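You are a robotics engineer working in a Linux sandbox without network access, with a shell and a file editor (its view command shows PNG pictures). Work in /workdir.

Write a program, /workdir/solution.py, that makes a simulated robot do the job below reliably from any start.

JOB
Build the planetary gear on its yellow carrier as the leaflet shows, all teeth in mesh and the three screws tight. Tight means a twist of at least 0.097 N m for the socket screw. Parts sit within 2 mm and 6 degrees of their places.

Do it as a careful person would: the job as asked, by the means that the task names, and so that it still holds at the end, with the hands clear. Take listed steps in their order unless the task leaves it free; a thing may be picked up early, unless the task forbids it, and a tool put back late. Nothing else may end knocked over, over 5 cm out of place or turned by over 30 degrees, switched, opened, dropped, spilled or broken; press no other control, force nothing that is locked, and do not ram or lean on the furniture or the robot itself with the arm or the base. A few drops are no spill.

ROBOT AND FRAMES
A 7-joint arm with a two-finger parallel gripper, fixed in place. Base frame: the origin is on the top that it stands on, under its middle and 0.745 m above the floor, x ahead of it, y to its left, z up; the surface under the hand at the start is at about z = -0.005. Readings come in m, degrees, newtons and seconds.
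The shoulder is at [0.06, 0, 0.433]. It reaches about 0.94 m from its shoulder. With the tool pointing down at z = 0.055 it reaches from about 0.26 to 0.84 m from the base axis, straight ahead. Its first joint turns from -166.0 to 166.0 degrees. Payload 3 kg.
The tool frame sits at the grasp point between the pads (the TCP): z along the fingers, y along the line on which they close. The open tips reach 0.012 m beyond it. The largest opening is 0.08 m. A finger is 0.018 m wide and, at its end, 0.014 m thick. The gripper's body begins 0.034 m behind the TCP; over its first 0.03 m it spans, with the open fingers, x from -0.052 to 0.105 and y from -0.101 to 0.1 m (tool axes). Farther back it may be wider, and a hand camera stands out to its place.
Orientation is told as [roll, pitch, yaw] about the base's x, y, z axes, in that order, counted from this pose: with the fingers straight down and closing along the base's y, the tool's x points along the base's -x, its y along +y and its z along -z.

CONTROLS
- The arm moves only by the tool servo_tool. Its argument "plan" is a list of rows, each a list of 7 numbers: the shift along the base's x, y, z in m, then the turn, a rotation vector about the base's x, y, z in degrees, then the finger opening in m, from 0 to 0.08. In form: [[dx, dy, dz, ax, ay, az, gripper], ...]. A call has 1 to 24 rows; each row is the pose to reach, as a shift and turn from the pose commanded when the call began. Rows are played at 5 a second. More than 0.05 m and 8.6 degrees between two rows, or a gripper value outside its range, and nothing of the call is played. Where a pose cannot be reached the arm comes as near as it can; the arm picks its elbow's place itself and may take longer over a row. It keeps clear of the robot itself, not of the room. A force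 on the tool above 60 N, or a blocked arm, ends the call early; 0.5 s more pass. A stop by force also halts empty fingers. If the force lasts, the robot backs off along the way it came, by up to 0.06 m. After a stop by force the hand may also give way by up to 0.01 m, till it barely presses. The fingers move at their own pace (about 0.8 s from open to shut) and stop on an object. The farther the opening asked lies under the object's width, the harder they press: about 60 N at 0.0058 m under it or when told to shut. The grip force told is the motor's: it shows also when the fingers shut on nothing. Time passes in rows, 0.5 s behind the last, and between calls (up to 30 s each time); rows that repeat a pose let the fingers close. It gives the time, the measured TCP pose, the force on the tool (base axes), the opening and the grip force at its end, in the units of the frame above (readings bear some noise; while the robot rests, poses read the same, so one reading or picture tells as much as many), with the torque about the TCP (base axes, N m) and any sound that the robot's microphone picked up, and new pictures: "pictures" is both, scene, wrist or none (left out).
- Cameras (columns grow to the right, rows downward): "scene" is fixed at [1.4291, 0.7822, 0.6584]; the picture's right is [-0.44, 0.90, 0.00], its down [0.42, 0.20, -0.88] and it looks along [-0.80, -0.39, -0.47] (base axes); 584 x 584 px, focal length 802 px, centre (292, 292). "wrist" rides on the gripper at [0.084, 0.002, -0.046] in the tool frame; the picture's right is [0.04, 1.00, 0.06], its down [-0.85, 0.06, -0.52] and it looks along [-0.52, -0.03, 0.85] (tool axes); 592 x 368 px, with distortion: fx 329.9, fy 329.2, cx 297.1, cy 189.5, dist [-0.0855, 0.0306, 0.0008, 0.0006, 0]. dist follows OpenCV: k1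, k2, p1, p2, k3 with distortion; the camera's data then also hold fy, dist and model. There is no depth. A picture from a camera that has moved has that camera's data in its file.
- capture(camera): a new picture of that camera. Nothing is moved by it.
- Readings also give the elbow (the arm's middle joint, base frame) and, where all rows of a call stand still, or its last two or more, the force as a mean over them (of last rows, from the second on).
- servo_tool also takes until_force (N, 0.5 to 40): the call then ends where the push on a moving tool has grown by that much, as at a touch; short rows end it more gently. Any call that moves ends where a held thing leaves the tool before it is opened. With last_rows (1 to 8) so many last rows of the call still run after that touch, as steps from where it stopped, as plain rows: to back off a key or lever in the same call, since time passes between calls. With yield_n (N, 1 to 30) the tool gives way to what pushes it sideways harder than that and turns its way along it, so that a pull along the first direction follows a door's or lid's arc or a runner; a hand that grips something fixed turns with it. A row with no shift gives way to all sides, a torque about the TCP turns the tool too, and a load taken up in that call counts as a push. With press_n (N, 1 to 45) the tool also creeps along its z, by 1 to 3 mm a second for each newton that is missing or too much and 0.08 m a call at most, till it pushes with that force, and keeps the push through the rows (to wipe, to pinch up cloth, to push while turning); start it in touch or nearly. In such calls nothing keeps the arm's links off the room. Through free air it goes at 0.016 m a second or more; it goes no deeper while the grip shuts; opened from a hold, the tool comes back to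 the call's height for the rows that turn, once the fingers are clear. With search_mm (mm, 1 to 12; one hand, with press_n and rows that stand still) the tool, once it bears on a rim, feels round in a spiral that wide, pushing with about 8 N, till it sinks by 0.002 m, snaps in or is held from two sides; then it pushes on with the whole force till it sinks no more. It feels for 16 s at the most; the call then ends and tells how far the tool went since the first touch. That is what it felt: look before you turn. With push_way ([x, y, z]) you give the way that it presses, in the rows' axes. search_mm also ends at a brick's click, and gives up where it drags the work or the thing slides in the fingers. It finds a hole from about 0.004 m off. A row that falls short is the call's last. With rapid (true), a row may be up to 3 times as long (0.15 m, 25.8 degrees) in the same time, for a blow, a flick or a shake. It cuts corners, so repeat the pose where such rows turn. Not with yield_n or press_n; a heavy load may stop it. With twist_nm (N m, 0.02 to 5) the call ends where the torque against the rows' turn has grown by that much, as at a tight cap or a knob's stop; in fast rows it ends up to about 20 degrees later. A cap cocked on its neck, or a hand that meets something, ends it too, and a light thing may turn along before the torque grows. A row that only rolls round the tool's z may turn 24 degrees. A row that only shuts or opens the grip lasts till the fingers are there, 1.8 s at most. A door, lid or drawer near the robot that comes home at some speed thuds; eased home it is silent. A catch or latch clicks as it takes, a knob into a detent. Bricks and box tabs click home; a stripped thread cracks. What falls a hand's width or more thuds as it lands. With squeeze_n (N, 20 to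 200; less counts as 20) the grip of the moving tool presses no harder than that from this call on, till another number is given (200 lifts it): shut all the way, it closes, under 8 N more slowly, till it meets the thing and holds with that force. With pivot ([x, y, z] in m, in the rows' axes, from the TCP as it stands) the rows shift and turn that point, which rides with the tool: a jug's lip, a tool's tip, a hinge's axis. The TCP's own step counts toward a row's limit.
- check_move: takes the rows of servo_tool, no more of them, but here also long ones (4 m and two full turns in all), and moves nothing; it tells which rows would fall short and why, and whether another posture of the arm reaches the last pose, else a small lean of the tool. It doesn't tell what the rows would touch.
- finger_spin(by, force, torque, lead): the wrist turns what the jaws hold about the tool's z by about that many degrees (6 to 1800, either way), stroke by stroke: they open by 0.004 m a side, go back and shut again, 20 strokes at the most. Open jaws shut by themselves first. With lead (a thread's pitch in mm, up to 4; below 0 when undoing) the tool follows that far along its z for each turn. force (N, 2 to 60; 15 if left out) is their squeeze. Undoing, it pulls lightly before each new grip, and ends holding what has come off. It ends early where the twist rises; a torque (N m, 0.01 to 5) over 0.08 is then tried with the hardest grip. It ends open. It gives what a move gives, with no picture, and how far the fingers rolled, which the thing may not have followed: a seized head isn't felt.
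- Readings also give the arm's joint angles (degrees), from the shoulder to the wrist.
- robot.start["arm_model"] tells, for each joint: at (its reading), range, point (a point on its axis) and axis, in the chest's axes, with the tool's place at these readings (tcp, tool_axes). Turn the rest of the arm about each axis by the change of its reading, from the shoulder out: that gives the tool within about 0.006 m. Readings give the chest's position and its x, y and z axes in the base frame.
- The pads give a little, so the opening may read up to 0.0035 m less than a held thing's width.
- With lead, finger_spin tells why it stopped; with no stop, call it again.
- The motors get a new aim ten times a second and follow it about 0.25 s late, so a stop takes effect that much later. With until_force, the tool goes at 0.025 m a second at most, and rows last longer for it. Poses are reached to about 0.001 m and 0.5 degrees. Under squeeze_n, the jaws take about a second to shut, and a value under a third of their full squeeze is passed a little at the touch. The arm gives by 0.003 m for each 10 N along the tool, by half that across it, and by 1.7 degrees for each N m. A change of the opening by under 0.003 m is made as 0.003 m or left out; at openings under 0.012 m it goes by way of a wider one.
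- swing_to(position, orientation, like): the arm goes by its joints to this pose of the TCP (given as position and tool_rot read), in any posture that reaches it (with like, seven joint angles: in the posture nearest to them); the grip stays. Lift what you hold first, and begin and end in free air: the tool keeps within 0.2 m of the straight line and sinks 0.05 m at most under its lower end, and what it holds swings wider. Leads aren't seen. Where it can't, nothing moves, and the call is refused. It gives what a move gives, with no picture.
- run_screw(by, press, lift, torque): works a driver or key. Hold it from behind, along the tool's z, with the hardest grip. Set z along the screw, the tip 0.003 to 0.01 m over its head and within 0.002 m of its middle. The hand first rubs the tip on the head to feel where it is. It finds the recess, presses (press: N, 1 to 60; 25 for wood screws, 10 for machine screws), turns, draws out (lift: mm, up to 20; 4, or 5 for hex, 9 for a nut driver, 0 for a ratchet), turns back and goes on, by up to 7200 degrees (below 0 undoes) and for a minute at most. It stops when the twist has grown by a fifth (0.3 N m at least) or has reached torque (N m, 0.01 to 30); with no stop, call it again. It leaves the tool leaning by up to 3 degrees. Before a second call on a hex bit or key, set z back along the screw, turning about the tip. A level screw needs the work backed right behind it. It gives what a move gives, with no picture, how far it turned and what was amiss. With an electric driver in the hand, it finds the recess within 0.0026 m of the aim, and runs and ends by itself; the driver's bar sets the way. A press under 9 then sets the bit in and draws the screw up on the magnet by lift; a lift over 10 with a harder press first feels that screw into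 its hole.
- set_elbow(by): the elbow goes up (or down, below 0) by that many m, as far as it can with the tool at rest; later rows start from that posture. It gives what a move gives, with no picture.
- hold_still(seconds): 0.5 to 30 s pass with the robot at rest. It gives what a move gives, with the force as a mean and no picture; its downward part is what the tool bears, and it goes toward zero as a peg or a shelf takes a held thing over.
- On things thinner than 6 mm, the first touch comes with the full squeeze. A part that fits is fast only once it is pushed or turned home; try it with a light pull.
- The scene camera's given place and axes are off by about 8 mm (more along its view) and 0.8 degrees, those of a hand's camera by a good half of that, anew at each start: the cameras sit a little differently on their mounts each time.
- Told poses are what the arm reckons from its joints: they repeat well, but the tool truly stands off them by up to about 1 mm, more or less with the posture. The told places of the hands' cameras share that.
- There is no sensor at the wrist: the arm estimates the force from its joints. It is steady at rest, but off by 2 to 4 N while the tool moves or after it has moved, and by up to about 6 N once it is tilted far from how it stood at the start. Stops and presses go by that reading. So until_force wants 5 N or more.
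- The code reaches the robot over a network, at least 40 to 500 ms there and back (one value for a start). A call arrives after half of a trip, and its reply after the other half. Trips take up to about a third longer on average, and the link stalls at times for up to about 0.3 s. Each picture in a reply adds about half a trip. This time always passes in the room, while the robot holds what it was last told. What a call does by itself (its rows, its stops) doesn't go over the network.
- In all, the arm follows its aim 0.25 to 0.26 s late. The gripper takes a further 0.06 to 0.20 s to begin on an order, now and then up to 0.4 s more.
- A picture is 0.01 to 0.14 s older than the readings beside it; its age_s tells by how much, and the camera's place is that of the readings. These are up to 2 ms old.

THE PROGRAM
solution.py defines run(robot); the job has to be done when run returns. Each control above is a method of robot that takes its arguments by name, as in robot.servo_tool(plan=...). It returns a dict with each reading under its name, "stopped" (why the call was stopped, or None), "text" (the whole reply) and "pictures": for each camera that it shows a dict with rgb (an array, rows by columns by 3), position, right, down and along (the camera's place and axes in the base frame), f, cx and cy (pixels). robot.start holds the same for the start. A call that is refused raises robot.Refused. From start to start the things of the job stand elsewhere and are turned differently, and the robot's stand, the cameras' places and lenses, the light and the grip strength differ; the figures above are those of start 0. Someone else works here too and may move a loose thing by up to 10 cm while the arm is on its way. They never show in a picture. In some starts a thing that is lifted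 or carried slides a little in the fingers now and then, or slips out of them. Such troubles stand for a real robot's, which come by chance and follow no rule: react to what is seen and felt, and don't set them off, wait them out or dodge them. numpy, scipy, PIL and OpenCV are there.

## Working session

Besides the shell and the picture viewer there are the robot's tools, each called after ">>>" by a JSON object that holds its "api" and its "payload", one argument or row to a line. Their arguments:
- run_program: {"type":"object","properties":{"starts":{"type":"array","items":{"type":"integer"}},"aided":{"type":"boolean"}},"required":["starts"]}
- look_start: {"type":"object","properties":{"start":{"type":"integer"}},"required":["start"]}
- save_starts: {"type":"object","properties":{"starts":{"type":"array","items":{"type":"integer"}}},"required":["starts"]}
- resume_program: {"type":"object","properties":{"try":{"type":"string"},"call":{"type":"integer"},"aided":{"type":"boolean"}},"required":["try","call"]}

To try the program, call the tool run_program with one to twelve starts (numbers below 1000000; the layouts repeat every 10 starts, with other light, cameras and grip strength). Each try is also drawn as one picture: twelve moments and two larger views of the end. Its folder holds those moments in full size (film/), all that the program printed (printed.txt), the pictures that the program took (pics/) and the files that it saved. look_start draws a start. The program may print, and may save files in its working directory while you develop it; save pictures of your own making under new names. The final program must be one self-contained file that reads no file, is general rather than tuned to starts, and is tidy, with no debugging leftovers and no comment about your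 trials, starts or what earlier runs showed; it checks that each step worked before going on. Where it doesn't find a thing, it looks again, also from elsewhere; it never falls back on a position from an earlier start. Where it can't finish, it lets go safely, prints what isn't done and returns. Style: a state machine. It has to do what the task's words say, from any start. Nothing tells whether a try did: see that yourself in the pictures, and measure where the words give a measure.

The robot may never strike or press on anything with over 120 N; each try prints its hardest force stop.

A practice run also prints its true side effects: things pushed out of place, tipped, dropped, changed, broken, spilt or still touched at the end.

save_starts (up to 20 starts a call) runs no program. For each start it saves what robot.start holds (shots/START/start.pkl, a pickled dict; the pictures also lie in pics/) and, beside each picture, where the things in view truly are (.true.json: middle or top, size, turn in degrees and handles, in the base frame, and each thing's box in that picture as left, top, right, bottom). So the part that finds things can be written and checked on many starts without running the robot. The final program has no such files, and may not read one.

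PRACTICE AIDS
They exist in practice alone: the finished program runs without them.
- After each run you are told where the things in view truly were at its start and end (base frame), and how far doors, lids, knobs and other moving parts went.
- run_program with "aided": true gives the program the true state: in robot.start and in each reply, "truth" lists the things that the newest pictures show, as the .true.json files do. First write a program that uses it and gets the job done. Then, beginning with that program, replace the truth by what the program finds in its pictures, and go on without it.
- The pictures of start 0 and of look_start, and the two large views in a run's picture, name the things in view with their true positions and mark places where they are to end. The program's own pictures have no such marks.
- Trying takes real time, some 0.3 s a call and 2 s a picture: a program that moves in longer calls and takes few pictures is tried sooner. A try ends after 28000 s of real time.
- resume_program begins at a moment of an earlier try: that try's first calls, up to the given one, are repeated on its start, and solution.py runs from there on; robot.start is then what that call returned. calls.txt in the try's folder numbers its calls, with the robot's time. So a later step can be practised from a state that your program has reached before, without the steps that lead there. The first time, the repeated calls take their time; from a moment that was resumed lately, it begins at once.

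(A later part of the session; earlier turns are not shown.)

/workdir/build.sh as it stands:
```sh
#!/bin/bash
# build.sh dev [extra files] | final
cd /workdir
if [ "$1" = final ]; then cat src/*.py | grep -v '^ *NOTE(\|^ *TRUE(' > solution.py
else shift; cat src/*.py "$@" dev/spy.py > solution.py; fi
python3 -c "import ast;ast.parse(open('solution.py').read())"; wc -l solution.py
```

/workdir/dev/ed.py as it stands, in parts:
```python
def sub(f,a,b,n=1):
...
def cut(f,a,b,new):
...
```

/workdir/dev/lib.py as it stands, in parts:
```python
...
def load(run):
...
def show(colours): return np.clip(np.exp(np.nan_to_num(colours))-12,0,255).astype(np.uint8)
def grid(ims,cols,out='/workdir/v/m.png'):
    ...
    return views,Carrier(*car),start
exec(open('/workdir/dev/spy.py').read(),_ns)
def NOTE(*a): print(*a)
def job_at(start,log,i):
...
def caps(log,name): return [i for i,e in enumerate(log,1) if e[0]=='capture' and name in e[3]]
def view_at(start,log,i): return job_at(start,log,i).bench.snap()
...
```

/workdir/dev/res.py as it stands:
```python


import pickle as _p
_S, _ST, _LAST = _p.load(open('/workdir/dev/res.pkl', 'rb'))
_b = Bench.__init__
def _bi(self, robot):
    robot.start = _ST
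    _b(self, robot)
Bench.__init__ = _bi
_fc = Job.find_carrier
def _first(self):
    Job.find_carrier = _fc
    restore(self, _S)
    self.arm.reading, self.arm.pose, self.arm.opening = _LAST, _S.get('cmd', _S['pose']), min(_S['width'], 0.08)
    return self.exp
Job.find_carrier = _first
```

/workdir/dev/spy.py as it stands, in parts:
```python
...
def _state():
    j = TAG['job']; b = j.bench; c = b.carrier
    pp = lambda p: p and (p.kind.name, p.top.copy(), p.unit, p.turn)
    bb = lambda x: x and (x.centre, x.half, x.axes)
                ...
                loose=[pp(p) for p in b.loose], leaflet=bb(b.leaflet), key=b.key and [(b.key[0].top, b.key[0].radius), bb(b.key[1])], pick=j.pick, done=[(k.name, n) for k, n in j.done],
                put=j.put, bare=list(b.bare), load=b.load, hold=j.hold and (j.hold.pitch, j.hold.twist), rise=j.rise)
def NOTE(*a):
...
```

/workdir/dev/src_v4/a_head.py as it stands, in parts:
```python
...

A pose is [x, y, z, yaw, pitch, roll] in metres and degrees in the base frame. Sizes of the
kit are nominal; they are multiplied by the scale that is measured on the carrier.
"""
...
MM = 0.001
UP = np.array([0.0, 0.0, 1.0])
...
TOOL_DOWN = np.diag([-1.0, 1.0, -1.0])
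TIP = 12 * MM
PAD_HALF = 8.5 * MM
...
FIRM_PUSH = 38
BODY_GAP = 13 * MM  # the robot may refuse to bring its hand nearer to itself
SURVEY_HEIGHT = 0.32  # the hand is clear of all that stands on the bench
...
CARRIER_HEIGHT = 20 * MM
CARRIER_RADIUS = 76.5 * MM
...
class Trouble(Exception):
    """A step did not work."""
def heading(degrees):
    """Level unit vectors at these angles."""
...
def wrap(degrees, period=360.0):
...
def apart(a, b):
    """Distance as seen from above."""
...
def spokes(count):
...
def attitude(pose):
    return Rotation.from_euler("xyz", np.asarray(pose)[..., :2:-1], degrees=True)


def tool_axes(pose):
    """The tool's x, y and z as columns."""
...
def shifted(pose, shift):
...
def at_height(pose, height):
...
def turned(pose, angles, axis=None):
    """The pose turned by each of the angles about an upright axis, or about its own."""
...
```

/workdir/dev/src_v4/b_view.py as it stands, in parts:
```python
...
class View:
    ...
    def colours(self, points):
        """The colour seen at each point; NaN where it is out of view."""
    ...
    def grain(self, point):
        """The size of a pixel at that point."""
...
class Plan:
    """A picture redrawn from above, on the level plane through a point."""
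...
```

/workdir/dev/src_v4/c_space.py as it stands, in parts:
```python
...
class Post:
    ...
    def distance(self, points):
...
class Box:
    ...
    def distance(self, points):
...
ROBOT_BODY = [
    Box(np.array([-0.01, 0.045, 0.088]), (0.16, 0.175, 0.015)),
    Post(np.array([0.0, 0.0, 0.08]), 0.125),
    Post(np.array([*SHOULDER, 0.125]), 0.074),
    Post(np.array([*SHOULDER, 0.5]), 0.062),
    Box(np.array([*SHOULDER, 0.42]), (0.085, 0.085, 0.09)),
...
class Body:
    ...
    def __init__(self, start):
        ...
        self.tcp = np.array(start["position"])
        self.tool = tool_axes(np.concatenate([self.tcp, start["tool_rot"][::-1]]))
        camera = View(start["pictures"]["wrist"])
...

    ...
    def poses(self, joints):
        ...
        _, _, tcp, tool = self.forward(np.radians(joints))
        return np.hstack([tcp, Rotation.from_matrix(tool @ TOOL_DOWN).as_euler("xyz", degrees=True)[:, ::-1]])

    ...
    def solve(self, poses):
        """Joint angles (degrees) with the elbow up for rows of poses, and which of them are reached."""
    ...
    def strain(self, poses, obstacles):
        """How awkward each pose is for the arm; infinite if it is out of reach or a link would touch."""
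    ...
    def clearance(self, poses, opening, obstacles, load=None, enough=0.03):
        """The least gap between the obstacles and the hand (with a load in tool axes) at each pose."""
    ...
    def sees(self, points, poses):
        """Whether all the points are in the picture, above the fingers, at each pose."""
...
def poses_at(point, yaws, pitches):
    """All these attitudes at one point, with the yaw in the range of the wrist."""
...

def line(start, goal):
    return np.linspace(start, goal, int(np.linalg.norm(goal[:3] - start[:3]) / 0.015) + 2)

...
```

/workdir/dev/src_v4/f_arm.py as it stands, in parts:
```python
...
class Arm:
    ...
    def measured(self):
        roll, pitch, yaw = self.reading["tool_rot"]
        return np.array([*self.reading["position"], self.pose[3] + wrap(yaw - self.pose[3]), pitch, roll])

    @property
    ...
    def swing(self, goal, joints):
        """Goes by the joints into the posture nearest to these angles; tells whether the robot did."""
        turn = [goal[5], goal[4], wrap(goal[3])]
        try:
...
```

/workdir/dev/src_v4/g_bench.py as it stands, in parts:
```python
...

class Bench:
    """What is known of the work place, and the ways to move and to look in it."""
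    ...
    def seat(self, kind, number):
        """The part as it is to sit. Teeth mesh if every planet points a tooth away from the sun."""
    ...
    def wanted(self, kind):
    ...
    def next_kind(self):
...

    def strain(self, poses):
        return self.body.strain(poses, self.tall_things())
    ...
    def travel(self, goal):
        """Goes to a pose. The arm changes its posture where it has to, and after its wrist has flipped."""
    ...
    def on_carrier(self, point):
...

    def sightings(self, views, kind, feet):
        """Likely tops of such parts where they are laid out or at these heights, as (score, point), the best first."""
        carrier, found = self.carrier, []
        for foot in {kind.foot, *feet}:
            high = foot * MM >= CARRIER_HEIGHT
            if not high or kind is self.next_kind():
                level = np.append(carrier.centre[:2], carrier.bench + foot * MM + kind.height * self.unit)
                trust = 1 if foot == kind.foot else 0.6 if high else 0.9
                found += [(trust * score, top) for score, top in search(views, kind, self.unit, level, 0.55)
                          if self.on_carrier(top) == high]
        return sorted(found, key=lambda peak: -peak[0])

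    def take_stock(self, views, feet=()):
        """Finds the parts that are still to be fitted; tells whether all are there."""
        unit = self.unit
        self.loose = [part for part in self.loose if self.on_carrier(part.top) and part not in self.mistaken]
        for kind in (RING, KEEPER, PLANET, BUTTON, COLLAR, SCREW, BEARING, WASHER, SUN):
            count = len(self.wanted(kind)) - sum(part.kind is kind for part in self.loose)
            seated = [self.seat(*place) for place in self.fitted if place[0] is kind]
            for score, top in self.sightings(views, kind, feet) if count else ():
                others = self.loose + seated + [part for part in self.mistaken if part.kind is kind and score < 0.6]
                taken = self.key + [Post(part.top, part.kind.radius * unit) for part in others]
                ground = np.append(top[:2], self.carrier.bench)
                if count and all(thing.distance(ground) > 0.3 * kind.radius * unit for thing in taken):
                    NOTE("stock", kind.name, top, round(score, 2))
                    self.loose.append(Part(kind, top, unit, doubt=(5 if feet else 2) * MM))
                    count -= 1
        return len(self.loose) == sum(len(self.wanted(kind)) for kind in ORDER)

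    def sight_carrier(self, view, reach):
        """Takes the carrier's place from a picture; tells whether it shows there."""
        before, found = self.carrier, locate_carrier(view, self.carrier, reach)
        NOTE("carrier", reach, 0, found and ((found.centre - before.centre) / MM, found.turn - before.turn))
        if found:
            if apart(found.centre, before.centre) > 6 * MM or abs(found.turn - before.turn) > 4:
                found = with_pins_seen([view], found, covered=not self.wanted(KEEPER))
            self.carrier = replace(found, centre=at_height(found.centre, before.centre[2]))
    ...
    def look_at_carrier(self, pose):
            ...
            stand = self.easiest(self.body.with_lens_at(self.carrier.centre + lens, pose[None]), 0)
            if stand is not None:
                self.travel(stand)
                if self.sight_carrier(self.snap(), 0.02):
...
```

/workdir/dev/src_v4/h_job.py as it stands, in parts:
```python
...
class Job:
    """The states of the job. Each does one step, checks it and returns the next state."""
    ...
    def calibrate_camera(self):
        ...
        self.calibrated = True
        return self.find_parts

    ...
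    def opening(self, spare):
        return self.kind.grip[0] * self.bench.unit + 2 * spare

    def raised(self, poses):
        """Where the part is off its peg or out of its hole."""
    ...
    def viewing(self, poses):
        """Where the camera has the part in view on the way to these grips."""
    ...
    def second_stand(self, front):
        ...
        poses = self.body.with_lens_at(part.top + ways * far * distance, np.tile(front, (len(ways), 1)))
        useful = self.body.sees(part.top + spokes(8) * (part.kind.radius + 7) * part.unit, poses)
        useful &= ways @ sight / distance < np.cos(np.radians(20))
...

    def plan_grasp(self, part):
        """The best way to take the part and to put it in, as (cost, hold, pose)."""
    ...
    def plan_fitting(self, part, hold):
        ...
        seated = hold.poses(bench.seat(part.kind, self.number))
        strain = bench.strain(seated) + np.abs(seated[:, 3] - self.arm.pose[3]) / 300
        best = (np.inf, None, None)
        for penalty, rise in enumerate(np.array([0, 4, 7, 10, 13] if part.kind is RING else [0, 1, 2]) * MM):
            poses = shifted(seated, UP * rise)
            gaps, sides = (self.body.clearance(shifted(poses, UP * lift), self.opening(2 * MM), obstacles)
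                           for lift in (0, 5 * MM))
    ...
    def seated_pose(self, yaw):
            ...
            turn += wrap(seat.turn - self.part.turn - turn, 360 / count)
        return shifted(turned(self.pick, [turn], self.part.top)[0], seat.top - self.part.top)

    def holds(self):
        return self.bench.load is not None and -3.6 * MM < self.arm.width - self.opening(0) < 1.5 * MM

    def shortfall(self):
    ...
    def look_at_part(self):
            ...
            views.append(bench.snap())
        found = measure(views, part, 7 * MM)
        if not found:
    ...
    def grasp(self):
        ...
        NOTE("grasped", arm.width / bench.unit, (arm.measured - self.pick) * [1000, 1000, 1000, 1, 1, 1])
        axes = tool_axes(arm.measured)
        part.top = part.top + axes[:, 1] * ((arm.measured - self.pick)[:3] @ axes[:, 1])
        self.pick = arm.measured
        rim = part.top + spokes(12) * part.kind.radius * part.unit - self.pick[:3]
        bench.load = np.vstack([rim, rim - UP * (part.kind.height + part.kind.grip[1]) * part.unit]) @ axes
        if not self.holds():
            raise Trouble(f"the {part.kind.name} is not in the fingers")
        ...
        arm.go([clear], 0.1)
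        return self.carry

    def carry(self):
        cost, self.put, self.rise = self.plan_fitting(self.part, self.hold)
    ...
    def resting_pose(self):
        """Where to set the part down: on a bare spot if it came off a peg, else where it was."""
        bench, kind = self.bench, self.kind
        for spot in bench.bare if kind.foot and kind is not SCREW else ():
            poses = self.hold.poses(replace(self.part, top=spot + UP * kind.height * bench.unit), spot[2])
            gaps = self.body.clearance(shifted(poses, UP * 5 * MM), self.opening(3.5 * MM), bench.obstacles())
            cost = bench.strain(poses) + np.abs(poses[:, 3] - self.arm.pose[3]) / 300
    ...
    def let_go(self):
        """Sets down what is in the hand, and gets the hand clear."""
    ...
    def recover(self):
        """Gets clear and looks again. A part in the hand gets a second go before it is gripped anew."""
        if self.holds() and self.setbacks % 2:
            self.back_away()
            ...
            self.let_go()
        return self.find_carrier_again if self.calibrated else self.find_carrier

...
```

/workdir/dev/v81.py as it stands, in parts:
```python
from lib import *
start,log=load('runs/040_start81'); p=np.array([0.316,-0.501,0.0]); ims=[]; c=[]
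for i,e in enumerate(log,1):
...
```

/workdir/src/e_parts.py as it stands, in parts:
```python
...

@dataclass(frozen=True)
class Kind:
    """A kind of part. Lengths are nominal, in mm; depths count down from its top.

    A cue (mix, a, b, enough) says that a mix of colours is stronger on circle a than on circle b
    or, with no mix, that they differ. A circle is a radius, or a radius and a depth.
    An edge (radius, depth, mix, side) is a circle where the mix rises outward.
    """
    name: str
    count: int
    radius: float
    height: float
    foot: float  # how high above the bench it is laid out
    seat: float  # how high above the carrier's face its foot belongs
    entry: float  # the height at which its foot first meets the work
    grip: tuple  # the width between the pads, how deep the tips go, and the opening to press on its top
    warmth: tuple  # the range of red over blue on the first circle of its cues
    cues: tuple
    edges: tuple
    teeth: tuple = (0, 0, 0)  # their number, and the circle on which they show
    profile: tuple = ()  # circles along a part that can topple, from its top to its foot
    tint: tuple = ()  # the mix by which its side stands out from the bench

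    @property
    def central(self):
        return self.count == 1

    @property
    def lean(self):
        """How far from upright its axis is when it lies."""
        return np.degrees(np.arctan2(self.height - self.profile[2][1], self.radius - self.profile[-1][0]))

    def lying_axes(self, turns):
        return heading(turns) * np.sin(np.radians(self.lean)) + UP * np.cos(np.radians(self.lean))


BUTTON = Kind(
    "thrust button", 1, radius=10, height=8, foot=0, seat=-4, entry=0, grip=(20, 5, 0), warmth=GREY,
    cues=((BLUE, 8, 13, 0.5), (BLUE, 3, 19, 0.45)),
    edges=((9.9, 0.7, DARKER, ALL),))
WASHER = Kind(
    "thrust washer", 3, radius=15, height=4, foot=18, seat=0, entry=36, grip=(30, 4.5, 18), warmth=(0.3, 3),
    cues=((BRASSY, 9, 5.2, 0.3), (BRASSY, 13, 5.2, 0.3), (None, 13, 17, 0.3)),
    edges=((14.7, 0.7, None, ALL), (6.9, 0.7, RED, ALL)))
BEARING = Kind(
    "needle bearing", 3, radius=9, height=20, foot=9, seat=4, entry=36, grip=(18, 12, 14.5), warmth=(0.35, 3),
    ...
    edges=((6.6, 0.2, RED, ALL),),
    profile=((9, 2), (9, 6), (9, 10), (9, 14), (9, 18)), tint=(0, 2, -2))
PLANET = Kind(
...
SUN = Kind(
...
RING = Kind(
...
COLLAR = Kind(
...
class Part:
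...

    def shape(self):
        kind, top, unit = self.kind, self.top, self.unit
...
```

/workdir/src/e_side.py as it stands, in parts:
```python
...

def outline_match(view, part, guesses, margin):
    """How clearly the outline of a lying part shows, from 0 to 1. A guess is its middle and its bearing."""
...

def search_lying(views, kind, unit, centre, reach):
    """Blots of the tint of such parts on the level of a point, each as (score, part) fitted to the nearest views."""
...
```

```bash
cd /workdir && cat > dev/x.py <<'EOF'
from ed import *
sub('e_parts.py','tint=(0, 2, -2)','tint=(-1.3, 2.6, -1.3)')
cut('g_bench.py','@dataclass(frozen=True)\nclass Hold','class Bench','''@dataclass(frozen=True)
class Hold:
    """How the hand stands to a part that it grips."""
    pitch: float
    twist: float  # the tool's yaw less the part's turn
    pinch: float = 0.0  # for a grip that only serves to move a lying part: how far beside its middle, in mm

    @classmethod
    def choices(cls, part):
        twists = {PLANET: (90, -90), RING: (90, -90), KEEPER: range(0, 120, 15), SUN: (0, 15)}.get(part.kind, (0,))
        holds = [cls(*choice) for choice in product(PITCHES, (0, 180) if part.lies else twists)]
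        return holds + [cls(*choice) for choice in product((0, 12, -12), range(0, 360, 15), (5, -5)) if part.lies]

    def opening(self, part, spare):
        return (part.kind.height + 3 if self.pinch else part.kind.grip[0]) * part.unit + 2 * spare

    def poses(self, part, floor=-np.inf):
        """The poses that hold the part so, one for each tooth, with the tips above a floor."""
        kind, lean = part.kind, np.radians(self.pitch)
        spot, depth, count = part.top, kind.grip[1], kind.teeth[0] or 60
        if part.lies:
            spot, depth, count = part.on_axis(kind.height / 2 if self.pinch else 3), kind.radius - 0.3, 1
        poses = poses_at(spot, part.turn + self.twist + np.arange(count) * 360 / count, [self.pitch])
        poses[:, 2] = max(spot[2] - depth * part.unit, floor) + TIP * np.cos(lean) + PAD_HALF * abs(np.sin(lean))
        by_corner = self.pitch > 15
        ahead = TIP * np.sin(lean) - PAD_HALF * np.cos(lean) * by_corner + self.pinch * MM
        poses[:, :3] += heading(poses[:, 3]) * ahead
        if kind is RING:
            poses[:, :3] += heading(poses[:, 3] - self.twist) * (RING.radius - RING.grip[0] / 2) * part.unit
        return poses

    def seated(self, part, seat):
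        """The poses that have the part, held so, in a seat."""
        if part.lies:
            return carried(part.righted(self.poses(part)[0]), part.top, seat.top)
        return self.poses(seat)


''')
sub('a_head.py','BODY_GAP =','PITCHES = (0, 6, -6, 12, -12, 24, 32, 38, 44, 50, 56)  # at which the hand grips\nBODY_GAP =')
sub('c_space.py','''def line(start, goal):''','''def carried(pose, point, goal):
    """The poses, at every yaw, that bring a point which rides with the tool to a goal."""
    yaws = poses_at(goal, range(0, 360, 6), [0])[:, 3]
    return turned(shifted(pose, goal - point), yaws - pose[3], goal)


def line(start, goal):''')
cut('g_bench.py','    def sightings','    def sight_carrier','''    def sightings(self, views, kind, feet):
        """Likely parts of that kind where they are laid out or at these heights, as (score, part), the best first."""
        unit, due, found = self.unit, kind is self.next_kind(), []
        doubt = (2 if not feet else 9 if kind is SCREW else 5) * MM
        for foot in {kind.foot, *feet}:
            floor, high = at_height(self.carrier.centre, self.carrier.bench + foot * MM), foot * MM >= CARRIER_HEIGHT
            trust = 1 if foot == kind.foot else 0.6 if high else 0.9
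            if due or not high:
                found += [(trust * score, Part(kind, top, unit, doubt=doubt))
                          for score, top in search(views, kind, unit, floor + UP * kind.height * unit, 0.55)
                          if self.on_carrier(top) == high]
            if due and kind.profile and foot in feet:
                found += [(0.75 * trust * score, part)
                          for score, part in search_lying(views, kind, unit, floor + UP * kind.radius * unit, 0.55)
                          if score > CLEAR_OUTLINE and not self.on_carrier(part.on_axis(kind.height / 2))]
        return sorted(found, key=lambda peak: -peak[0])

    def take_stock(self, views, feet=()):
        """Finds the parts that are still to be fitted; tells whether all are there."""
        unit = self.unit
        self.loose = [part for part in self.loose if self.on_carrier(part.top) and part not in self.mistaken]
        for kind in (RING, KEEPER, PLANET, BUTTON, COLLAR, SCREW, BEARING, WASHER, SUN):
            count = len(self.wanted(kind)) - sum(part.kind is kind for part in self.loose)
            seated = [self.seat(*place) for place in self.fitted if place[0] is kind]
            for score, found in self.sightings(views, kind, feet) if count else ():
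                others = self.loose + seated + [part for part in self.mistaken if part.kind is kind and score < 0.6
                                                and part.lies == found.lies]
                taken = self.key + [post for part in others for post in part.shape()]
                ground = at_height(found.on_axis(kind.height / 2), self.carrier.bench - 0.01)
                if count and all(thing.distance(ground) > 0.3 * kind.radius * unit for thing in taken):
                    NOTE("stock", kind.name, found.top, round(score, 2), found.lies * found.turn or "")
                    self.loose.append(found)
                    count -= 1
        return len(self.loose) == sum(len(self.wanted(kind)) for kind in ORDER)

''')
sub('g_bench.py','''            if stand is not None:
                self.travel(stand)''','''            if stand is not None and slant - pose[4] < 50:
                self.travel(stand)''')
sub('e_side.py','''def outline_match''','''CLEAR_OUTLINE = 0.48


def outline_match''')
sub('e_side.py','''def search_lying''','''def measure_lying(views, part, reach):
    """The lying part where its outline shows in two close views, or None if it is not there."""
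    score, found = fit_outline(views, part, reach)
    NOTE("lying", part.kind.name, found.top, "moved", (found.top - part.top) / MM, found.turn, round(score, 2))
    return found if score > CLEAR_OUTLINE else None


def search_lying''')
f='h_job.py'
sub(f,'''        return self.kind.grip[0] * self.bench.unit + 2 * spare
''','''        return self.hold.opening(self.part, spare)
''')
sub(f,'''self.body.sees(part.top + spokes(8) * (part.kind.radius + 7) * part.unit, poses)''','''self.body.sees(part.top + spokes(8) * (30 if part.lies else part.kind.radius + 7) * part.unit, poses)''')
cut(f,'    def plan_grasp','        strain = bench.strain(seated)','''    def dislike(self, poses, part):
        """The cost of grips that are like those which have not worked."""
        cost = 0.0
        for failed in self.shunned:
            turn = poses[:, 3] - failed[3]
            cost += 1.0 * (np.abs(wrap(turn)) < 30) + (np.abs(poses[:, 4] - failed[4]) < 8)
            cost += 6.0 * part.lies * (np.abs(wrap(turn, 180)) < 25) * (apart(poses, failed) < 8 * MM)
        return cost

    def plan_grasp(self, part):
        """The best way to take the part and to put it in, as (cost, hold, pose)."""
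        bench, obstacles = self.bench, self.bench.obstacles(without=part)
        best = (np.inf, None, None)
        for hold in Hold.choices(part):
            least = abs(hold.pitch) / 15 + (6 - abs(np.sin(np.radians(hold.twist))) if hold.pinch else 0)
            if least < best[0]:
                poses, opening = hold.poses(part, bench.carrier.bench + 0.8 * MM), hold.opening(part, 3.5 * MM)
                stands = (shifted(poses, UP * 2 * MM), self.raised(poses), self.viewing(poses))
                gaps = np.min([self.body.clearance(stand, opening, obstacles) for stand in stands], axis=0)
                cost = least + np.maximum(bench.strain(poses), bench.strain(stands[2]))
                cost += np.abs(poses[:, 3] - self.arm.pose[3]) / 300 + self.dislike(poses, part)
                cost += np.minimum(4, (BODY_GAP - self.body.clearance(poses, opening, ROBOT_BODY, None, BODY_GAP)) / MM)
                cost += np.where(gaps > 1.5 * MM, 5 * MM / np.maximum(gaps, MM), np.inf)
                if cost.min() < best[0]:
                    cost += 0 if hold.pinch else self.plan_fitting(part, hold)[0]
                    best = min(best, (cost.min(), hold, poses[cost.argmin()]), key=lambda plan: plan[0])
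        return best

    def plan_fitting(self, part, hold):
        """The best pose to let go of the part in its seat, as (cost, pose, how far above the seat)."""
        bench, obstacles = self.bench, self.bench.obstacles(without=part)
        seated = hold.seated(part, bench.seat(part.kind, self.number))
''')
sub(f,'''        for penalty, rise in enumerate(np.array([0, 4, 7, 10, 13] if part.kind is RING else [0, 1, 2]) * MM):''','''        rises = (0, 4, 7, 10, 13) if part.kind is RING or part.lies else (0, 1, 2)
        for penalty, rise in enumerate(np.array(rises) * MM):''')
sub(f,'UP * lift), self.opening(2 * MM), obstacles)','UP * lift), hold.opening(part, 2 * MM), obstacles)')
sub(f,'shifted(turned(self.pick, [turn], self.part.top)[0]','shifted(turned(self.part.righted(self.pick), [turn], self.part.top)[0]')
sub(f,'''        return self.bench.load is not None and -3.6 * MM < self.arm.width - self.opening(0) < 1.5 * MM
''','''        if self.bench.load is None:
            return False
        return (MM if self.hold.pinch else self.opening(-1.8 * MM)) < self.arm.width < self.opening(0.75 * MM)
''')
sub(f,'found = measure(views, part, 7 * MM)','found = (measure_lying if part.lies else measure)(views, part, 7 * MM)')
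sub(f,'''        axes = tool_axes(arm.measured)
        part.top = part.top + axes[:, 1] * ((arm.measured - self.pick)[:3] @ axes[:, 1])
        self.pick = arm.measured
        rim = part.top + spokes(12) * part.kind.radius * part.unit - self.pick[:3]
        bench.load = np.vstack([rim, rim - UP * (part.kind.height + part.kind.grip[1]) * part.unit]) @ axes
''','''        across = tool_axes(arm.measured)[:, 1]
        part.top = part.top + across * ((arm.measured - self.pick)[:3] @ across)
        self.pick = arm.measured
        bench.load = part.skin(self.pick)
''')
sub('e_parts.py','''    def shape(self):''','''    def skin(self, pose):
        """Points round the part, and below it where it may slide to, in the axes of the tool that holds it."""
        kind, pose = self.kind, self.righted(pose)
        rim = self.top + spokes(12) * kind.radius * self.unit - pose[:3]
        return np.vstack([rim, rim - UP * (kind.height + kind.grip[1]) * self.unit]) @ tool_axes(pose)

    def shape(self):''')
sub(f,'''        return self.carry

    def carry(self):''','''        return self.lay_in_the_open if self.hold.pinch else self.carry

    def lay_in_the_open(self):
        self.let_go()
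        raise Trouble(f"the {self.kind.name} cannot be gripped as it is needed")

    def carry(self):''')
sub(f,'''        """Where to set the part down: on a bare spot if it came off a peg, else where it was."""
        bench, kind = self.bench, self.kind
        for spot in bench.bare if kind.foot and kind is not SCREW else ():
            poses = self.hold.poses(replace(self.part, top=spot + UP * kind.height * bench.unit), spot[2])
''','''        """Where to set the part down: on a bare spot if it came off a peg or had toppled, else where it was."""
        bench, kind, lies = self.bench, self.kind, self.part.lies
        for spot in bench.bare if lies or kind.foot and kind is not SCREW else ():
            poses = carried(self.pick, self.part.top, spot + UP * (kind.radius if lies else kind.height) * bench.unit)
''')
sub(f,'if self.holds() and self.setbacks % 2:','if self.holds() and self.setbacks % 2 and not self.hold.pinch:')
EOF
python3 dev/x.py && grep -n "self.opening(" src/h_job.py | wc -l && cat > dev/x.py <<'EOF'
from lib import *
import time
start,log=load('runs/040_start81')
c=[i for i in caps(log,'find_parts') if i>843]; print(c, [i for i in caps(log,'find_carrier_again') if i>843])
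i0=c[0]; first=[i for i in c if i<[i for i in caps(log,'find_carrier_again') if i>i0][0]]
views=[view_at(start,log,i) for i in first]
j=job_at(start,log,i0); b=j.bench; print(b.fitted[-3:],b.bare)
for vs in (views[:6],views):
    print([(round(s,2),p.top.round(3),p.lies) for s,p in b.sightings(vs,SCREW,(0,9))[:4]])
    print(b.take_stock(vs,(0,9)))
t=time.time(); p=b.loose[-1]; r=j.plan_grasp(p); print(r,time.time()-t)
for spot in b.bare:
  for turn in range(0,360,90):
    q=replace(p,top=spot+UP*.0055,turn=turn); t=time.time(); r=j.plan_grasp(q); f=j.plan_fitting(q,r[1]); print(round(r[0],1),r[1],f[1],f[2],j.body.solve(f[1][None])[0].round()[0],round(time.time()-t,1))
EOF
python3 dev/x.py
```

```text
9
[853, 856, 859, 862, 865, 868, 871, 874, 877, 880, 883, 886, 889, 892, 895, 898, 901, 904, 907, 1035, 1038, 1041, 1045, 1048, 1051, 1054, 1057, 1060, 1063, 1066, 1069, 1072, 1075, 1078, 1081, 1084, 1087, 1096, 1099, 1102, 1105, 1108, 1111, 1114, 1117, 1120, 1123, 1126, 1129, 1132, 1135, 1138, 1141, 1144, 1147, 1156, 1159, 1162, 1165, 1168, 1171, 1174, 1177, 1180, 1183, 1186, 1189, 1192, 1195, 1198, 1201, 1204, 1207, 1216, 1219, 1222, 1225, 1228, 1231, 1234, 1237, 1240, 1243, 1247, 1250, 1253, 1256, 1259, 1262, 1265, 1268, 1277, 1280, 1283, 1286, 1289, 1292, 1295, 1298, 1301, 1304, 1308, 1311, 1314, 1317, 1320, 1323, 1326, 1329, 1338, 1341, 1344, 1347, 1351, 1354, 1357, 1360, 1363, 1366, 1370, 1373, 1376, 1379, 1382, 1385, 1388, 1391] [850, 1032, 1093, 1153, 1213, 1274, 1335]
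[(Kind(name='spacer collar', count=3, radius=12, height=8, foot=18, seat=24, entry=36, grip=(24, 7, 16), warmth=(-0.3, 0.22), cues=(((-1, 0, 0), 9, 18, 0.4), ((-1, 0, 1), 9, 18, 0.25), ((-1, 0, 1), 9, 1.5, 0.2)), edges=((12, 0.7, (1, 0, -0.5), 1), (12, 7.3, (1, 0, -0.5), -1)), teeth=(0, 0, 0), profile=(), tint=()), 2), (Kind(name='keeper plate', count=1, radius=46, height=22, foot=0, seat=33, entry=66.5, grip=(32, 11, 21), warmth=(-3, -0.4), cues=(((0, 0, 1), 12, 6, 0.5), ((-1, 0, 1), 12, (52, 13), 0.4)), edges=((8.35, 0, (0, 0, 1), 0),), teeth=(3, 34, 13.2), profile=(), tint=()), 0), (Kind(name='socket screw', count=3, radius=5, height=26, foot=5.5, seat=27.7, entry=41.8, grip=(10, 5.3, 0), warmth=(-0.3, 0.45), cues=(((-1, 0, 1), 3, 8, 0.12), ((-1, 0, 1), 3, 14, 0.12), ((-1, 0, 0), (1, 9), (9, 9), 0.3), ((-1, 0, 0), (1, 9), (16, 9), 0.3)), edges=((5, 0.4, (0.5, 0.5, 0.5), 1), (5, 5.9, (0.5, 0.5, 0.5), -1)), teeth=(0, 0, 0), profile=((5, 1.5), (5, 3), (5, 4.5), (3, 9), (3, 14), (3, 19), (3, 24)), tint=(-1, 0, 0)), 0)] [array([ 0.2412, -0.2788, -0.0039]), array([ 0.1528, -0.1529, -0.0039]), array([ 0.3772, -0.6316, -0.0039]), array([ 0.4291, -0.4457, -0.0039])]
[(0.87, array([ 0.476, -0.718,  0.028]), False), (0.77, array([ 0.476, -0.722,  0.023]), False), (0.75, array([ 0.476, -0.717,  0.032]), False), (0.33, array([ 0.32 , -0.512,  0.028]), False)]
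stock socket screw [ 0.4759 -0.7184  0.0282] 0.87 
stock socket screw [ 0.3197 -0.5122  0.0282] 0.33 
True
[(0.95, array([ 0.475, -0.72 ,  0.028]), False), (0.85, array([ 0.476, -0.721,  0.023]), False), (0.82, array([ 0.473, -0.72 ,  0.032]), False), (0.5, array([ 0.307, -0.512,  0.002]), True)]
stock socket screw [ 0.4747 -0.7197  0.0282] 0.95 
stock socket screw [ 0.3073 -0.5116  0.0024] 0.5 234.4
True
(9.398970099434429, Hold(pitch=-12, twist=255, pinch=-5), array([  0.3198,  -0.5066,   0.0104, 129.4   , -12.    ,   0.    ])) 3.5833258628845215
5.5 Hold(pitch=6, twist=180, pinch=0.0) [   0.2163   -0.4327    0.0721 -162.       90.6855    0.    ] 0.004 [-110.   63.   14.  107.   57.   86.   16.] 2.2
4.1 Hold(pitch=0, twist=180, pinch=0.0) [   0.2172   -0.4324    0.0732 -162.       84.6855    0.    ] 0.004 [-108.   59.   14.  110.   58.   81.   16.] 1.4
5.0 Hold(pitch=0, twist=180, pinch=0.0) [   0.2172   -0.4324    0.0732 -162.       84.6855    0.    ] 0.004 [-108.   59.   14.  110.   58.   81.   16.] 1.7
4.7 Hold(pitch=6, twist=180, pinch=0.0) [   0.2163   -0.4327    0.0721 -162.       90.6855    0.    ] 0.004 [-110.   63.   14.  107.   57.   86.   16.] 1.6
10.1 Hold(pitch=38, twist=0, pinch=0.0) [  0.2155  -0.4351   0.0772  30.     -46.6855   0.    ] 0.007 [ -94.   41.   11.  123.   47.   50. -156.] 4.0Traceback (most recent call last):
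  File "/workdir/dev/x.py", line 14, in <module>
    q=replace(p,top=spot+UP*.0055,turn=turn); t=time.time(); r=j.plan_grasp(q); f=j.plan_fitting(q,r[1]); print(round(r[0],1),r[1],f[1],f[2],j.body.solve(f[1][None])[0].round()[0],round(time.time()-t,1))
                                                                                  ~~~~~~~~~~~~~~^^^^^^^^
  File "/workdir/src/h_job.py", line 167, in plan_fitting
    seated = hold.seated(part, bench.seat(part.kind, self.number))
             ^^^^^^^^^^^
AttributeError: 'NoneType' object has no attribute 'seated'
```

```bash
cd /workdir && cat > dev/x.py <<'EOF'
from ed import *
sub('a_head.py','''    return Rotation.from_euler("xyz", np.asarray(pose)[..., :2:-1], degrees=True)
''','''    return Rotation.from_euler("ZXY", np.asarray(pose)[..., [3, 5, 4]], degrees=True)


def pose_of(position, rotation):
    return np.concatenate([position, rotation.as_euler("ZXY", degrees=True)[..., [0, 2, 1]]], axis=-1)


def told_pose(reading):
    return pose_of(reading["position"], Rotation.from_euler("xyz", reading["tool_rot"], degrees=True))
''')
sub('a_head.py','''A pose is [x, y, z, yaw, pitch, roll] in metres and degrees in the base frame. Sizes of the
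kit are nominal; they are multiplied by the scale that is measured on the carrier.''','''A pose is [x, y, z, yaw, pitch, roll] in metres and degrees in the base frame; the pitch is
about the line on which the fingers close. Sizes of the kit are nominal; they are multiplied
by the scale that is measured on the carrier.''')
sub('c_space.py','tool_axes(np.concatenate([self.tcp, start["tool_rot"][::-1]]))','tool_axes(told_pose(start))')
sub('c_space.py','np.hstack([tcp, Rotation.from_matrix(tool @ TOOL_DOWN).as_euler("xyz", degrees=True)[:, ::-1]])','pose_of(tcp, Rotation.from_matrix(tool @ TOOL_DOWN))')
sub('f_arm.py','''        roll, pitch, yaw = self.reading["tool_rot"]
        return np.array([*self.reading["position"], self.pose[3] + wrap(yaw - self.pose[3]), pitch, roll])
''','''        pose = told_pose(self.reading)
        pose[3] = self.pose[3] + wrap(pose[3] - self.pose[3])
        return pose
''')
sub('f_arm.py','turn = [goal[5], goal[4], wrap(goal[3])]','turn = attitude(goal).as_euler("xyz", degrees=True).tolist()')
sub('h_job.py','''        """Where to set the part down: on a bare spot if it came off a peg or had toppled, else where it was."""
        bench, kind, lies = self.bench, self.kind, self.part.lies
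        for spot in bench.bare if lies''','''        """Where to set the part down: on a bare spot if it came off a peg or had toppled, else where it was."""
        bench, kind, lies = self.bench, self.kind, self.part.lies
        for spot in sorted(bench.bare, key=bench.room_at, reverse=True) if lies''')
sub('g_bench.py','''    def strain(self, poses):''','''    def room_at(self, spot):
        """How far a spot on the bench is from the nearest thing other than the bench."""
        return sorted(thing.distance(spot) for thing in self.obstacles())[1]

    def strain(self, poses):''')
sub('dev/spy.py',"pp = lambda p: p and (p.kind.name, p.top.copy(), p.unit, p.turn)","pp = lambda p: p and (p.kind.name, p.top.copy(), p.unit, p.turn, p.doubt, p.lies)")
sub('dev/spy.py',"(j.hold.pitch, j.hold.twist)","(j.hold.pitch, j.hold.twist, j.hold.pinch)")
EOF
python3 dev/x.py; grep -n "^8[34][0-9] \|^9[0-9][0-9] \|^10[0-3][0-9] " runs/040_start81/notes.txt | grep -v "stock\|key" | cut -c1-130 | head -30; tail -n 2 runs/051_start2*/calls.txt | cut -c1-100
```

```text
288:834 measure socket screw [ 0.4919 -0.69 0.0276] moved [ 0.1326 -0.2252 -0.6588] alike 1.0 support 1.0 0.0 1.0
289:834 replan 4.615 Hold(pitch=32, twist=0) [ 0.4928 -0.69 0.0368 -180. 32. 0. ]
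290:839 grasped 8.189 [ 0.2184 0.1884 0.189 0. 0.2 -0.1 ]
291:841 fitting 0.7383 [ 0.2241 -0.4293 0.0809 -41.17 32. 0. ] 0.0
292:843 ! go stopped in row 17: the held thing left the tool; the commanded pose is {'heard': 'thud'}
293:843 TROUBLE a move ended early (stopped in row 17: the held thing left the tool; the commanded pose is now the measured one)
304:907 ===== socket screw 1
305:907 plan 5.971 Hold(pitch=44, twist=0) [ 0.4712 -0.7192 0.0373 -192. 44. 0. ]
306:908 ! travel {'would fall short': 'row 10, 11, 12, 13 (row 10: the arm is stretched; short by 0.01 m and 4.0 degrees; another 
307:909 ! travel {'would fall short': 'row 9, 10, 11, 12 (row 9: the arm is stretched; short by 0.01 m and 4.0 degrees; another po
308:910 ! travel {'would fall short': 'row 9, 10, 11 (row 9: the arm is stretched; short by 0.01 m and 4.0 degrees; another postur
309:911 ! travel {'would fall short': 'row 9, 10, 11 (row 9: the arm is stretched; short by 0.01 m and 4.0 degrees; another postur
310:912 ! travel {'would fall short': 'row 8, 9, 10 (row 8: the arm is stretched; short by 0.01 m and 4.0 degrees; another posture
311:913 ! travel {'would fall short': 'row 8, 9, 10 (row 8: the arm is stretched; short by 0.01 m and 4.0 degrees; another posture
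312:914 ! travel {'would fall short': 'row 8, 9 (row 8: the arm is stretched; short by 0.01 m and 4.0 degrees; another posture of 
313:915 ! travel {'would fall short': 'row 8, 9 (row 8: the arm is stretched; short by 0.018 m and 12.0 degrees; another posture o
314:916 ! travel {'would fall short': 'row 7, 8, 9 (row 7: the arm is stretched; short by 0.01 m and 6.0 degrees; another posture 
315:917 ! travel {'would fall short': 'row 7, 8, 9 (row 7: the arm is stretched; short by 0.012 m and 8.0 degrees; another posture
316:918 ! travel {'would fall short': 'row 6, 7, 8, 9 (row 6: the arm is stretched; short by 0.005 m and 3.0 degrees; another post
317:919 ! travel {'would fall short': 'row 6, 7, 8, 9 (row 6: the arm is stretched; short by 0.008 m and 5.0 degrees; another post
318:920 ! travel {'would fall short': 'row 6, 7, 8, 9, 10, 11 (row 6: the arm is stretched; short by 0.012 m and 8.0 degrees; anot
319:921 ! travel {'would fall short': 'row 5, 6, 7, 8, 9, 10, 11 (row 5: the arm is stretched; short by 0.006 m and 4.0 degrees; a
320:922 ! travel {'would fall short': 'row 6, 7, 8, 9, 10, 11, 12 (row 6: the arm is stretched; short by 0.021 m and 15.0 degrees;
321:923 ! travel {'would fall short': 'row 6, 7, 8, 9, 10, 11, 12, 13, 14 (row 6: the arm is stretched; short by 0.016 m and 11.0 
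322:924 ! travel {'would fall short': 'row 6, 7, 8, 9, 10, 11, 12, 13, 14, 15, 16 (row 6: the arm is stretched; short by 0.01 m an
323:926 swing [-53.3 29.1 -16.8 88.4 -10.5 87.1 -37. ] [-78.56 42.35 9.878 75.97 44.11 47.14 92.75] True 0.03 0.03
324:933 measure socket screw [ 0.4744 -0.7203 0.0267] moved [ 0.9813 -0.6228 -1.481] alike 1.0 support 0.82 0.0 1.0
325:933 replan 6.036 Hold(pitch=44, twist=0) [ 0.4722 -0.7198 0.0358 -192. 44. 0. ]
326:938 grasped 8.871 [-0.6227 -0.0572 0.255 0. -0.2 -0.1 ]
327:940 fitting 0.8139 [ 0.2218 -0.4307 0.0808 -167.9 44. 0. ] 0.0
==> runs/051_start20/calls.txt <==
291 440.5 s servo_tool
292 440.8 s capture

==> runs/051_start21/calls.txt <==
275 375.7 s servo_tool
276 375.8 s capture

==> runs/051_start24/calls.txt <==
299 409.5 s servo_tool
300 409.6 s capture

==> runs/051_start26/calls.txt <==
271 434.8 s servo_tool
272 435.0 s capture
```

```bash
cd /workdir && python3 dev/mkres.py 040_start81 1032 find_parts && cat >> dev/res.py <<'EOF'
_f1 = Job.find_carrier
def _f2(self):
    s = _f1(self); self.setbacks = 1; return s
Job.find_carrier = _f2
EOF
./build.sh dev dev/res.py && cd dev && ls sv | head -40 | tr '\n' ' ' && timeout 500 python3 ts.py $(ls sv/* | head -24)
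```

```text
2004 solution.py
027_start40.pkl 027_start41.pkl 027_start42.pkl 027_start43.pkl 027_start44.pkl 027_start45.pkl 027_start46.pkl 027_start47.pkl 027_start48.pkl 027_start49.pkl 031_start40.pkl 031_start51.pkl 031_start52.pkl 031_start53.pkl 031_start54.pkl 031_start55.pkl 031_start56.pkl 031_start57.pkl 031_start58.pkl 031_start59.pkl 40 True sun [0.92] low (0.87, 'needle bearing') moved []
41 True sun [0.8] low (0.8, 'sun gear') moved []
42 True sun [0.84] low (0.84, 'sun gear') moved []
43 True sun [0.93] low (0.92, 'needle bearing') moved []
44 True sun [0.91] low (0.9, 'thrust washer') moved []
45 True sun [0.79] low (0.79, 'sun gear') moved []
46 True sun [0.91] low (0.86, 'thrust washer') moved []
47 True sun [0.86] low (0.86, 'sun gear') moved []
48 True sun [0.9] low (0.9, 'sun gear') moved []
49 True sun [0.97] low (0.84, 'thrust washer') moved []
40 True sun [0.9] low (0.87, 'needle bearing') moved []
51 True sun [0.89] low (0.73, 'thrust washer') moved []
52 True sun [0.7] low (0.7, 'sun gear') moved []
53 True sun [0.9] low (0.9, 'sun gear') moved []
54 True sun [0.85] low (0.75, 'ring gear') moved []
55 True sun [0.71] low (0.71, 'sun gear') moved []
56 True sun [0.9] low (0.62, 'thrust washer') moved []
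57 True sun [0.83] low (0.81, 'needle bearing') moved []
58 True sun [0.92] low (0.83, 'ring gear') moved []
59 True sun [0.93] low (0.78, 'spacer collar') moved []
```

>>> {"api": "resume_program", "payload": {
  "try": "040_start81",
  "call": 1032
}}

```text
start 81: the program ran to its end; ended at 2181 s after 187 calls; force stops 0; side effects: none; picture: runs/052_start81/film.png
truly, at the start (base frame, m): thrust washer middle [0.051, -0.421, 0.017], turned 143.0 degrees; thrust washer middle [0.092, -0.377, 0.017], turned 112.0 degrees; thrust washer middle [0.134, -0.335, 0.017], turned -43.0 degrees; needle bearing middle [0.015, -0.362, 0.016], turned -164.0 degrees; needle bearing middle [0.036, -0.321, 0.016], turned 141.0 degrees; needle bearing middle [0.075, -0.297, 0.016], turned 110.0 degrees; planet gear middle [-0.025, -0.342, 0.016], turned -81.0 degrees; planet gear middle [0.003, -0.29, 0.016], turned 54.0 degrees; planet gear middle [0.052, -0.25, 0.016], turned -155.0 degrees; spacer collar middle [-0.085, -0.289, 0.019], turned -44.0 degrees; spacer collar middle [-0.043, -0.246, 0.019], turned -169.0 degrees; spacer collar middle [-0.001, -0.203, 0.019], turned -44.0 degrees; thrust button middle [0.242, -0.279, 0.0], turned -68.0 degrees; sun gear middle [0.153, -0.153, 0.028], turned 4.0 degrees; ring gear middle [0.378, -0.633, 0.008], turned -56.0 degrees; keeper plate middle [0.435, -0.439, 0.007], turned -46.0 degrees
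truly, at the end (base frame, m): planet gear middle [0.282, -0.418, 0.031], turned -102.0 degrees; planet gear middle [0.224, -0.431, 0.031], turned 65.0 degrees; planet gear middle [0.264, -0.476, 0.031], turned -151.0 degrees; spacer collar middle [0.283, -0.418, 0.046], turned -43.0 degrees; spacer collar middle [0.224, -0.431, 0.046], turned 179.0 degrees; spacer collar middle [0.264, -0.475, 0.046], turned -44.0 degrees; sun gear middle [0.257, -0.442, 0.053], turned 14.0 degrees; ring gear middle [0.256, -0.442, 0.029], turned 29.0 degrees; keeper plate middle [0.263, -0.436, 0.062], turned -48.0 degrees; socket screw middle [0.224, -0.43, 0.054], turned 140.0 degrees; socket screw middle [0.316, -0.501, 0.0], turned 175.0 degrees; socket screw middle [0.283, -0.418, 0.054], turned 58.0 degrees; hex key middle [0.539, -0.608, 0.06], turned -30.0 degrees; key block middle [0.508, -0.661, 0.022], turned -30.0 degrees; leaflet middle [0.54, -0.265, 0.137], turned -48.0 degrees; planet carrier middle [0.257, -0.441, 0.025], turned -48.0 degrees
Not done, because no way to grip a socket screw is found: 1 x socket screw not tight
```

```bash
cd /workdir && grep -v "key\|would fall" runs/052_start81/notes.txt | cut -c1-170 | head -50
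```

```text
9 elbow 0.097 [-50.9 -23. 49.4 151. -7. 76.8 -35.5]
10 ! look_down_at {'out of reach, approached as far as the arm can': 'row 1'}
10 elbow2 0.079 [-45.3 -20.4 43.9 150.7 -9.4 77.5 -32.9] [-0.1772 0.5158 -0.0501 0.1615 0.1299 0.046 ]
12 sync [ 0.6808 -1.103 -0.1859 0.1359 -0.1 0.0767]
20 stock socket screw [ 0.3198 -0.5118 0.0282] 0.33 
23 stock socket screw [ 0.311 -0.5043 0.0282] 0.51 
23 ===== socket screw 2
23 plan 1.555 Hold(pitch=0, twist=0, pinch=0.0) [ 0.311 -0.5043 0.0348 120. 0. 0. ]
29 measure socket screw [ 0.312 -0.5074 0.0103] moved [ 0.991 -3.158 -17.88] alike 0.56 support 0.39 0.0 1.0
29 replan inf None None
29 TROUBLE no way to grip the socket screw is found
35 carrier 0.13 0 (array([-0.6867, -0.6826, 0.0701]), -0.1792)
44 elbow 0.0884 [-48.5 -21.8 46.7 151. -8. 76.8 -34.7]
45 ! look_down_at {'out of reach, approached as far as the arm can': 'row 1'}
45 elbow2 0.0654 [-39.9 -18.9 38.1 150.8 -11.2 77.5 -31.3] [-0.1482 -0.0057 -0.4401 0.0567 -0.2097 0.1847]
54 stock socket screw [ 0.3203 -0.5112 0.0282] 0.39 
57 stock socket screw [ 0.3103 -0.5049 0.0282] 0.5 
57 ===== socket screw 2
57 plan 1.556 Hold(pitch=0, twist=0, pinch=0.0) [ 0.3103 -0.5049 0.0348 120. 0. 0. ]
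63 measure socket screw [ 0.3122 -0.5078 0.0094] moved [ 1.841 -2.817 -18.84] alike 0.49 support 0.21 0.0 1.0
63 TROUBLE the socket screw is not where it was
69 carrier 0.13 0 (array([ 0.1804, -0.1601, 0.301 ]), 0.0404)
87 stock socket screw [ 0.3193 -0.5126 0.0282] 0.34 
90 stock socket screw [ 0.3071 -0.5112 0.0023] 0.37 237.0
90 ===== socket screw 2
90 plan inf None None
90 TROUBLE no way to grip a socket screw is found
96 carrier 0.13 0 (array([-0.1164, 0.0171, 0.0266]), -0.0443)
114 stock socket screw [ 0.5444 -0.6402 0.0024] 0.33 103.0
117 stock socket screw [ 0.3192 -0.5126 0.0282] 0.32 
117 ===== socket screw 2
117 plan 1.96 Hold(pitch=12, twist=0, pinch=0.0) [ 0.3214 -0.5136 0.0363 -24. 12. 0. ]
123 measure socket screw [ 0.3118 -0.5065 0.0117] moved [ -7.34 6.041 -16.57] alike 0.5 support 0.35 0.0 1.0
123 TROUBLE the socket screw is not where it was
129 carrier 0.13 0 (array([-0.0287, 0.123 , 0.126 ]), 0.0093)
147 stock socket screw [ 0.5446 -0.6404 0.0024] 0.33 102.0
150 stock socket screw [ 0.3066 -0.5112 0.0282] 0.26 
150 ===== socket screw 2
150 plan 2.949 Hold(pitch=-12, twist=0, pinch=0.0) [ 0.3076 -0.5135 0.0363 114. -12. 0. ]
156 measure socket screw [ 0.3128 -0.5123 0.0229] moved [ 6.166 -1.065 -5.346] alike 0.28 support 0.26 0.0 1.0
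156 TROUBLE the socket screw is not where it was
159 elbow 0.1026 [-102.3 42.3 41. 108.2 -32.7 55.3 -157.6]
160 ! look_down_at {'out of reach, approached as far as the arm can': 'row 1'}
160 elbow2 0.0341 [ -78.7 34.1 15. 109.6 -10.8 49.7 -171.3] [ 0.007 0.0039 -0.2588 -0.1 0.019 -0. ]
163 carrier 0.13 0 (array([0.1219, 0.154 , 0.0144]), 0.0074)
181 stock socket screw [ 0.5447 -0.6407 0.0024] 0.33 103.0
184 stock socket screw [ 0.308 -0.5122 0.0022] 0.33 244.6
184 ===== socket screw 2
184 plan inf None None
184 TROUBLE no way to grip a socket screw is found
```

```bash
cd /workdir && cat > dev/x.py <<'EOF'
from lib import *
start,log=load('runs/052_start81'); p=np.array([0.316,-0.501,0.0]); ims=[]; c=[]
for i in caps(log,'find_parts')[:7]+caps(log,'look_at_part'):
    v=view_at(start,log,i)
    if np.isfinite(v.colours(p+spokes(4)*.015)).all():
        ims.append(show(Plan(v,p,0.03,0.0003).colours)); j=job_at(start,log,i); u=j.bench.unit
        g=Part(SCREW,p+SCREW.lying_axes(237.)*13*u,u,237,lies=True)
        s,f=fit_outline([v],g,.006); print(i,round(v.grain(p)*1000,2),round(s,2),f.on_axis(13),f.turn)
grid(ims,6); print(j.bench.carrier, apart(p,j.bench.carrier.centre)-CARRIER_RADIUS*j.bench.carrier.scale)
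EOF
python3 dev/x.py
```

```text
3 1.49 0.77 [ 0.3148 -0.5015 -0.0002] 68.6
9 1.88 0.44 [ 0.3053 -0.5079  0.    ] 337.6
20 1.58 0.82 [ 0.3138 -0.4997  0.    ] 245.0
23 0.94 0.74 [ 0.3158 -0.4986  0.    ] 241.6
26 0.49 0.48 [ 0.3163 -0.5     0.    ] 68.4
29 0.55 0.37 [ 0.3155 -0.5019 -0.0002] 69.6
60 0.49 0.49 [ 0.316  -0.5002 -0.0007] 69.0
63 0.55 0.37 [ 0.3161 -0.5008  0.    ] 71.6
120 0.49 0.64 [ 0.3159 -0.4996  0.    ] 235.0
123 0.55 0.39 [ 0.3168 -0.5    -0.0006] 237.0
153 0.5 0.53 [ 0.317  -0.4983  0.    ] 235.0
156 0.55 0.43 [ 0.3142 -0.5063  0.    ] 230.0
Carrier(centre=array([ 0.2566, -0.4412,  0.0166]), turn=42.19538915807338, scale=1.0257706046097461) 0.005790313863628521
```

View /workdir/v/m.png

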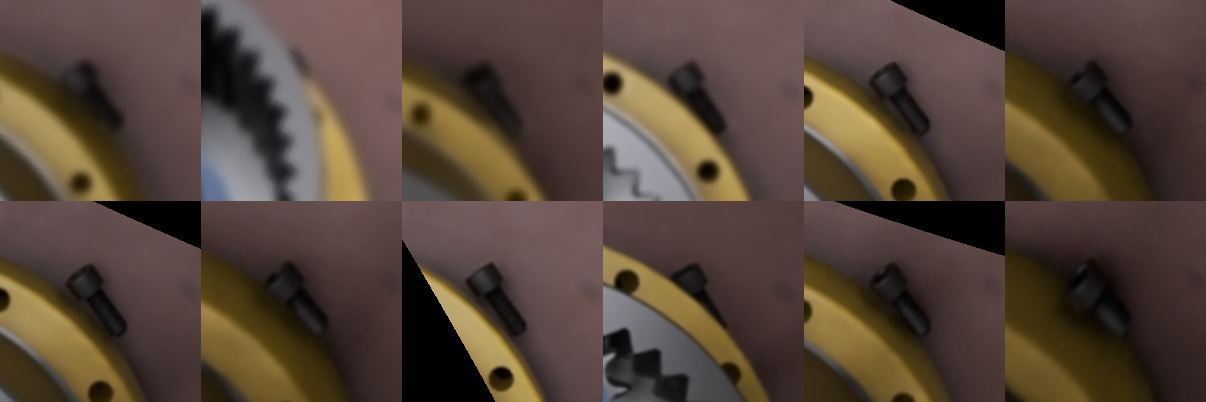

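```bash
cd /workdir && python3 - <<'EOF'
import json,glob
n=0
for f in sorted(glob.glob('shots/*/pics/*.true.json')):
    T=json.load(open(f))['things']
    s=[t for t in T if 'socket s' in t['name']]; r=[t for t in T if 'ring' in t['name'][:4]]; k=[t for t in T if 'block' in t['name']]
    if s and r and n<4: n+=1; print(f,s[0]['size'],s[0]['centre'],r[0]['size'],r[0]['centre'],k and (k[0]['size'],k[0]['centre']))
EOF
grep -n "SCREW\b" src/*.py | cut -c1-150
```

```text
src/e_parts.py:81:SCREW = Kind(
src/e_parts.py:86:ORDER = (BUTTON, WASHER, BEARING, PLANET, SUN, RING, COLLAR, KEEPER, SCREW)
src/g_bench.py:212:        doubt = (2 if not feet else 9 if kind is SCREW else 5) * MM
src/g_bench.py:230:        for kind in (RING, KEEPER, PLANET, BUTTON, COLLAR, SCREW, BEARING, WASHER, SUN):
src/h_job.py:92:            screws = np.array([part.top for part in bench.loose if part.kind is SCREW])
src/h_job.py:107:        return shifted(poses, UP * (22 if self.kind is SCREW else 16) * MM)
src/h_job.py:203:        return self.kind not in (RING, SCREW) and 2 * MM < height < way
src/h_job.py:212:                return self.reach_screw if kind is SCREW else self.check_seat
src/h_job.py:384:        seat = bench.seat(SCREW, self.number)
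src/h_job.py:386:        seat = bench.seat(SCREW, self.number)
src/h_job.py:387:        stand = self.upright_over(at_height(seat.top, bench.carrier.centre[2] + SCREW.entry * seat.unit), seat.turn)
src/h_job.py:408:            self.bench.fitted.remove((SCREW, self.number))
src/h_job.py:475:        for spot in sorted(bench.bare, key=bench.room_at, reverse=True) if lies or kind.foot and kind is not SCREW else ():
src/h_job.py:492:            if arm.feel(shifted(rest, -UP * MM)) and self.kind is SCREW and arm.measured[2] > rest[2] + 4 * MM:
src/h_job.py:524:        return [f"{count} x {kind.name} not {'tight' if kind is SCREW else 'fitted'}"
```

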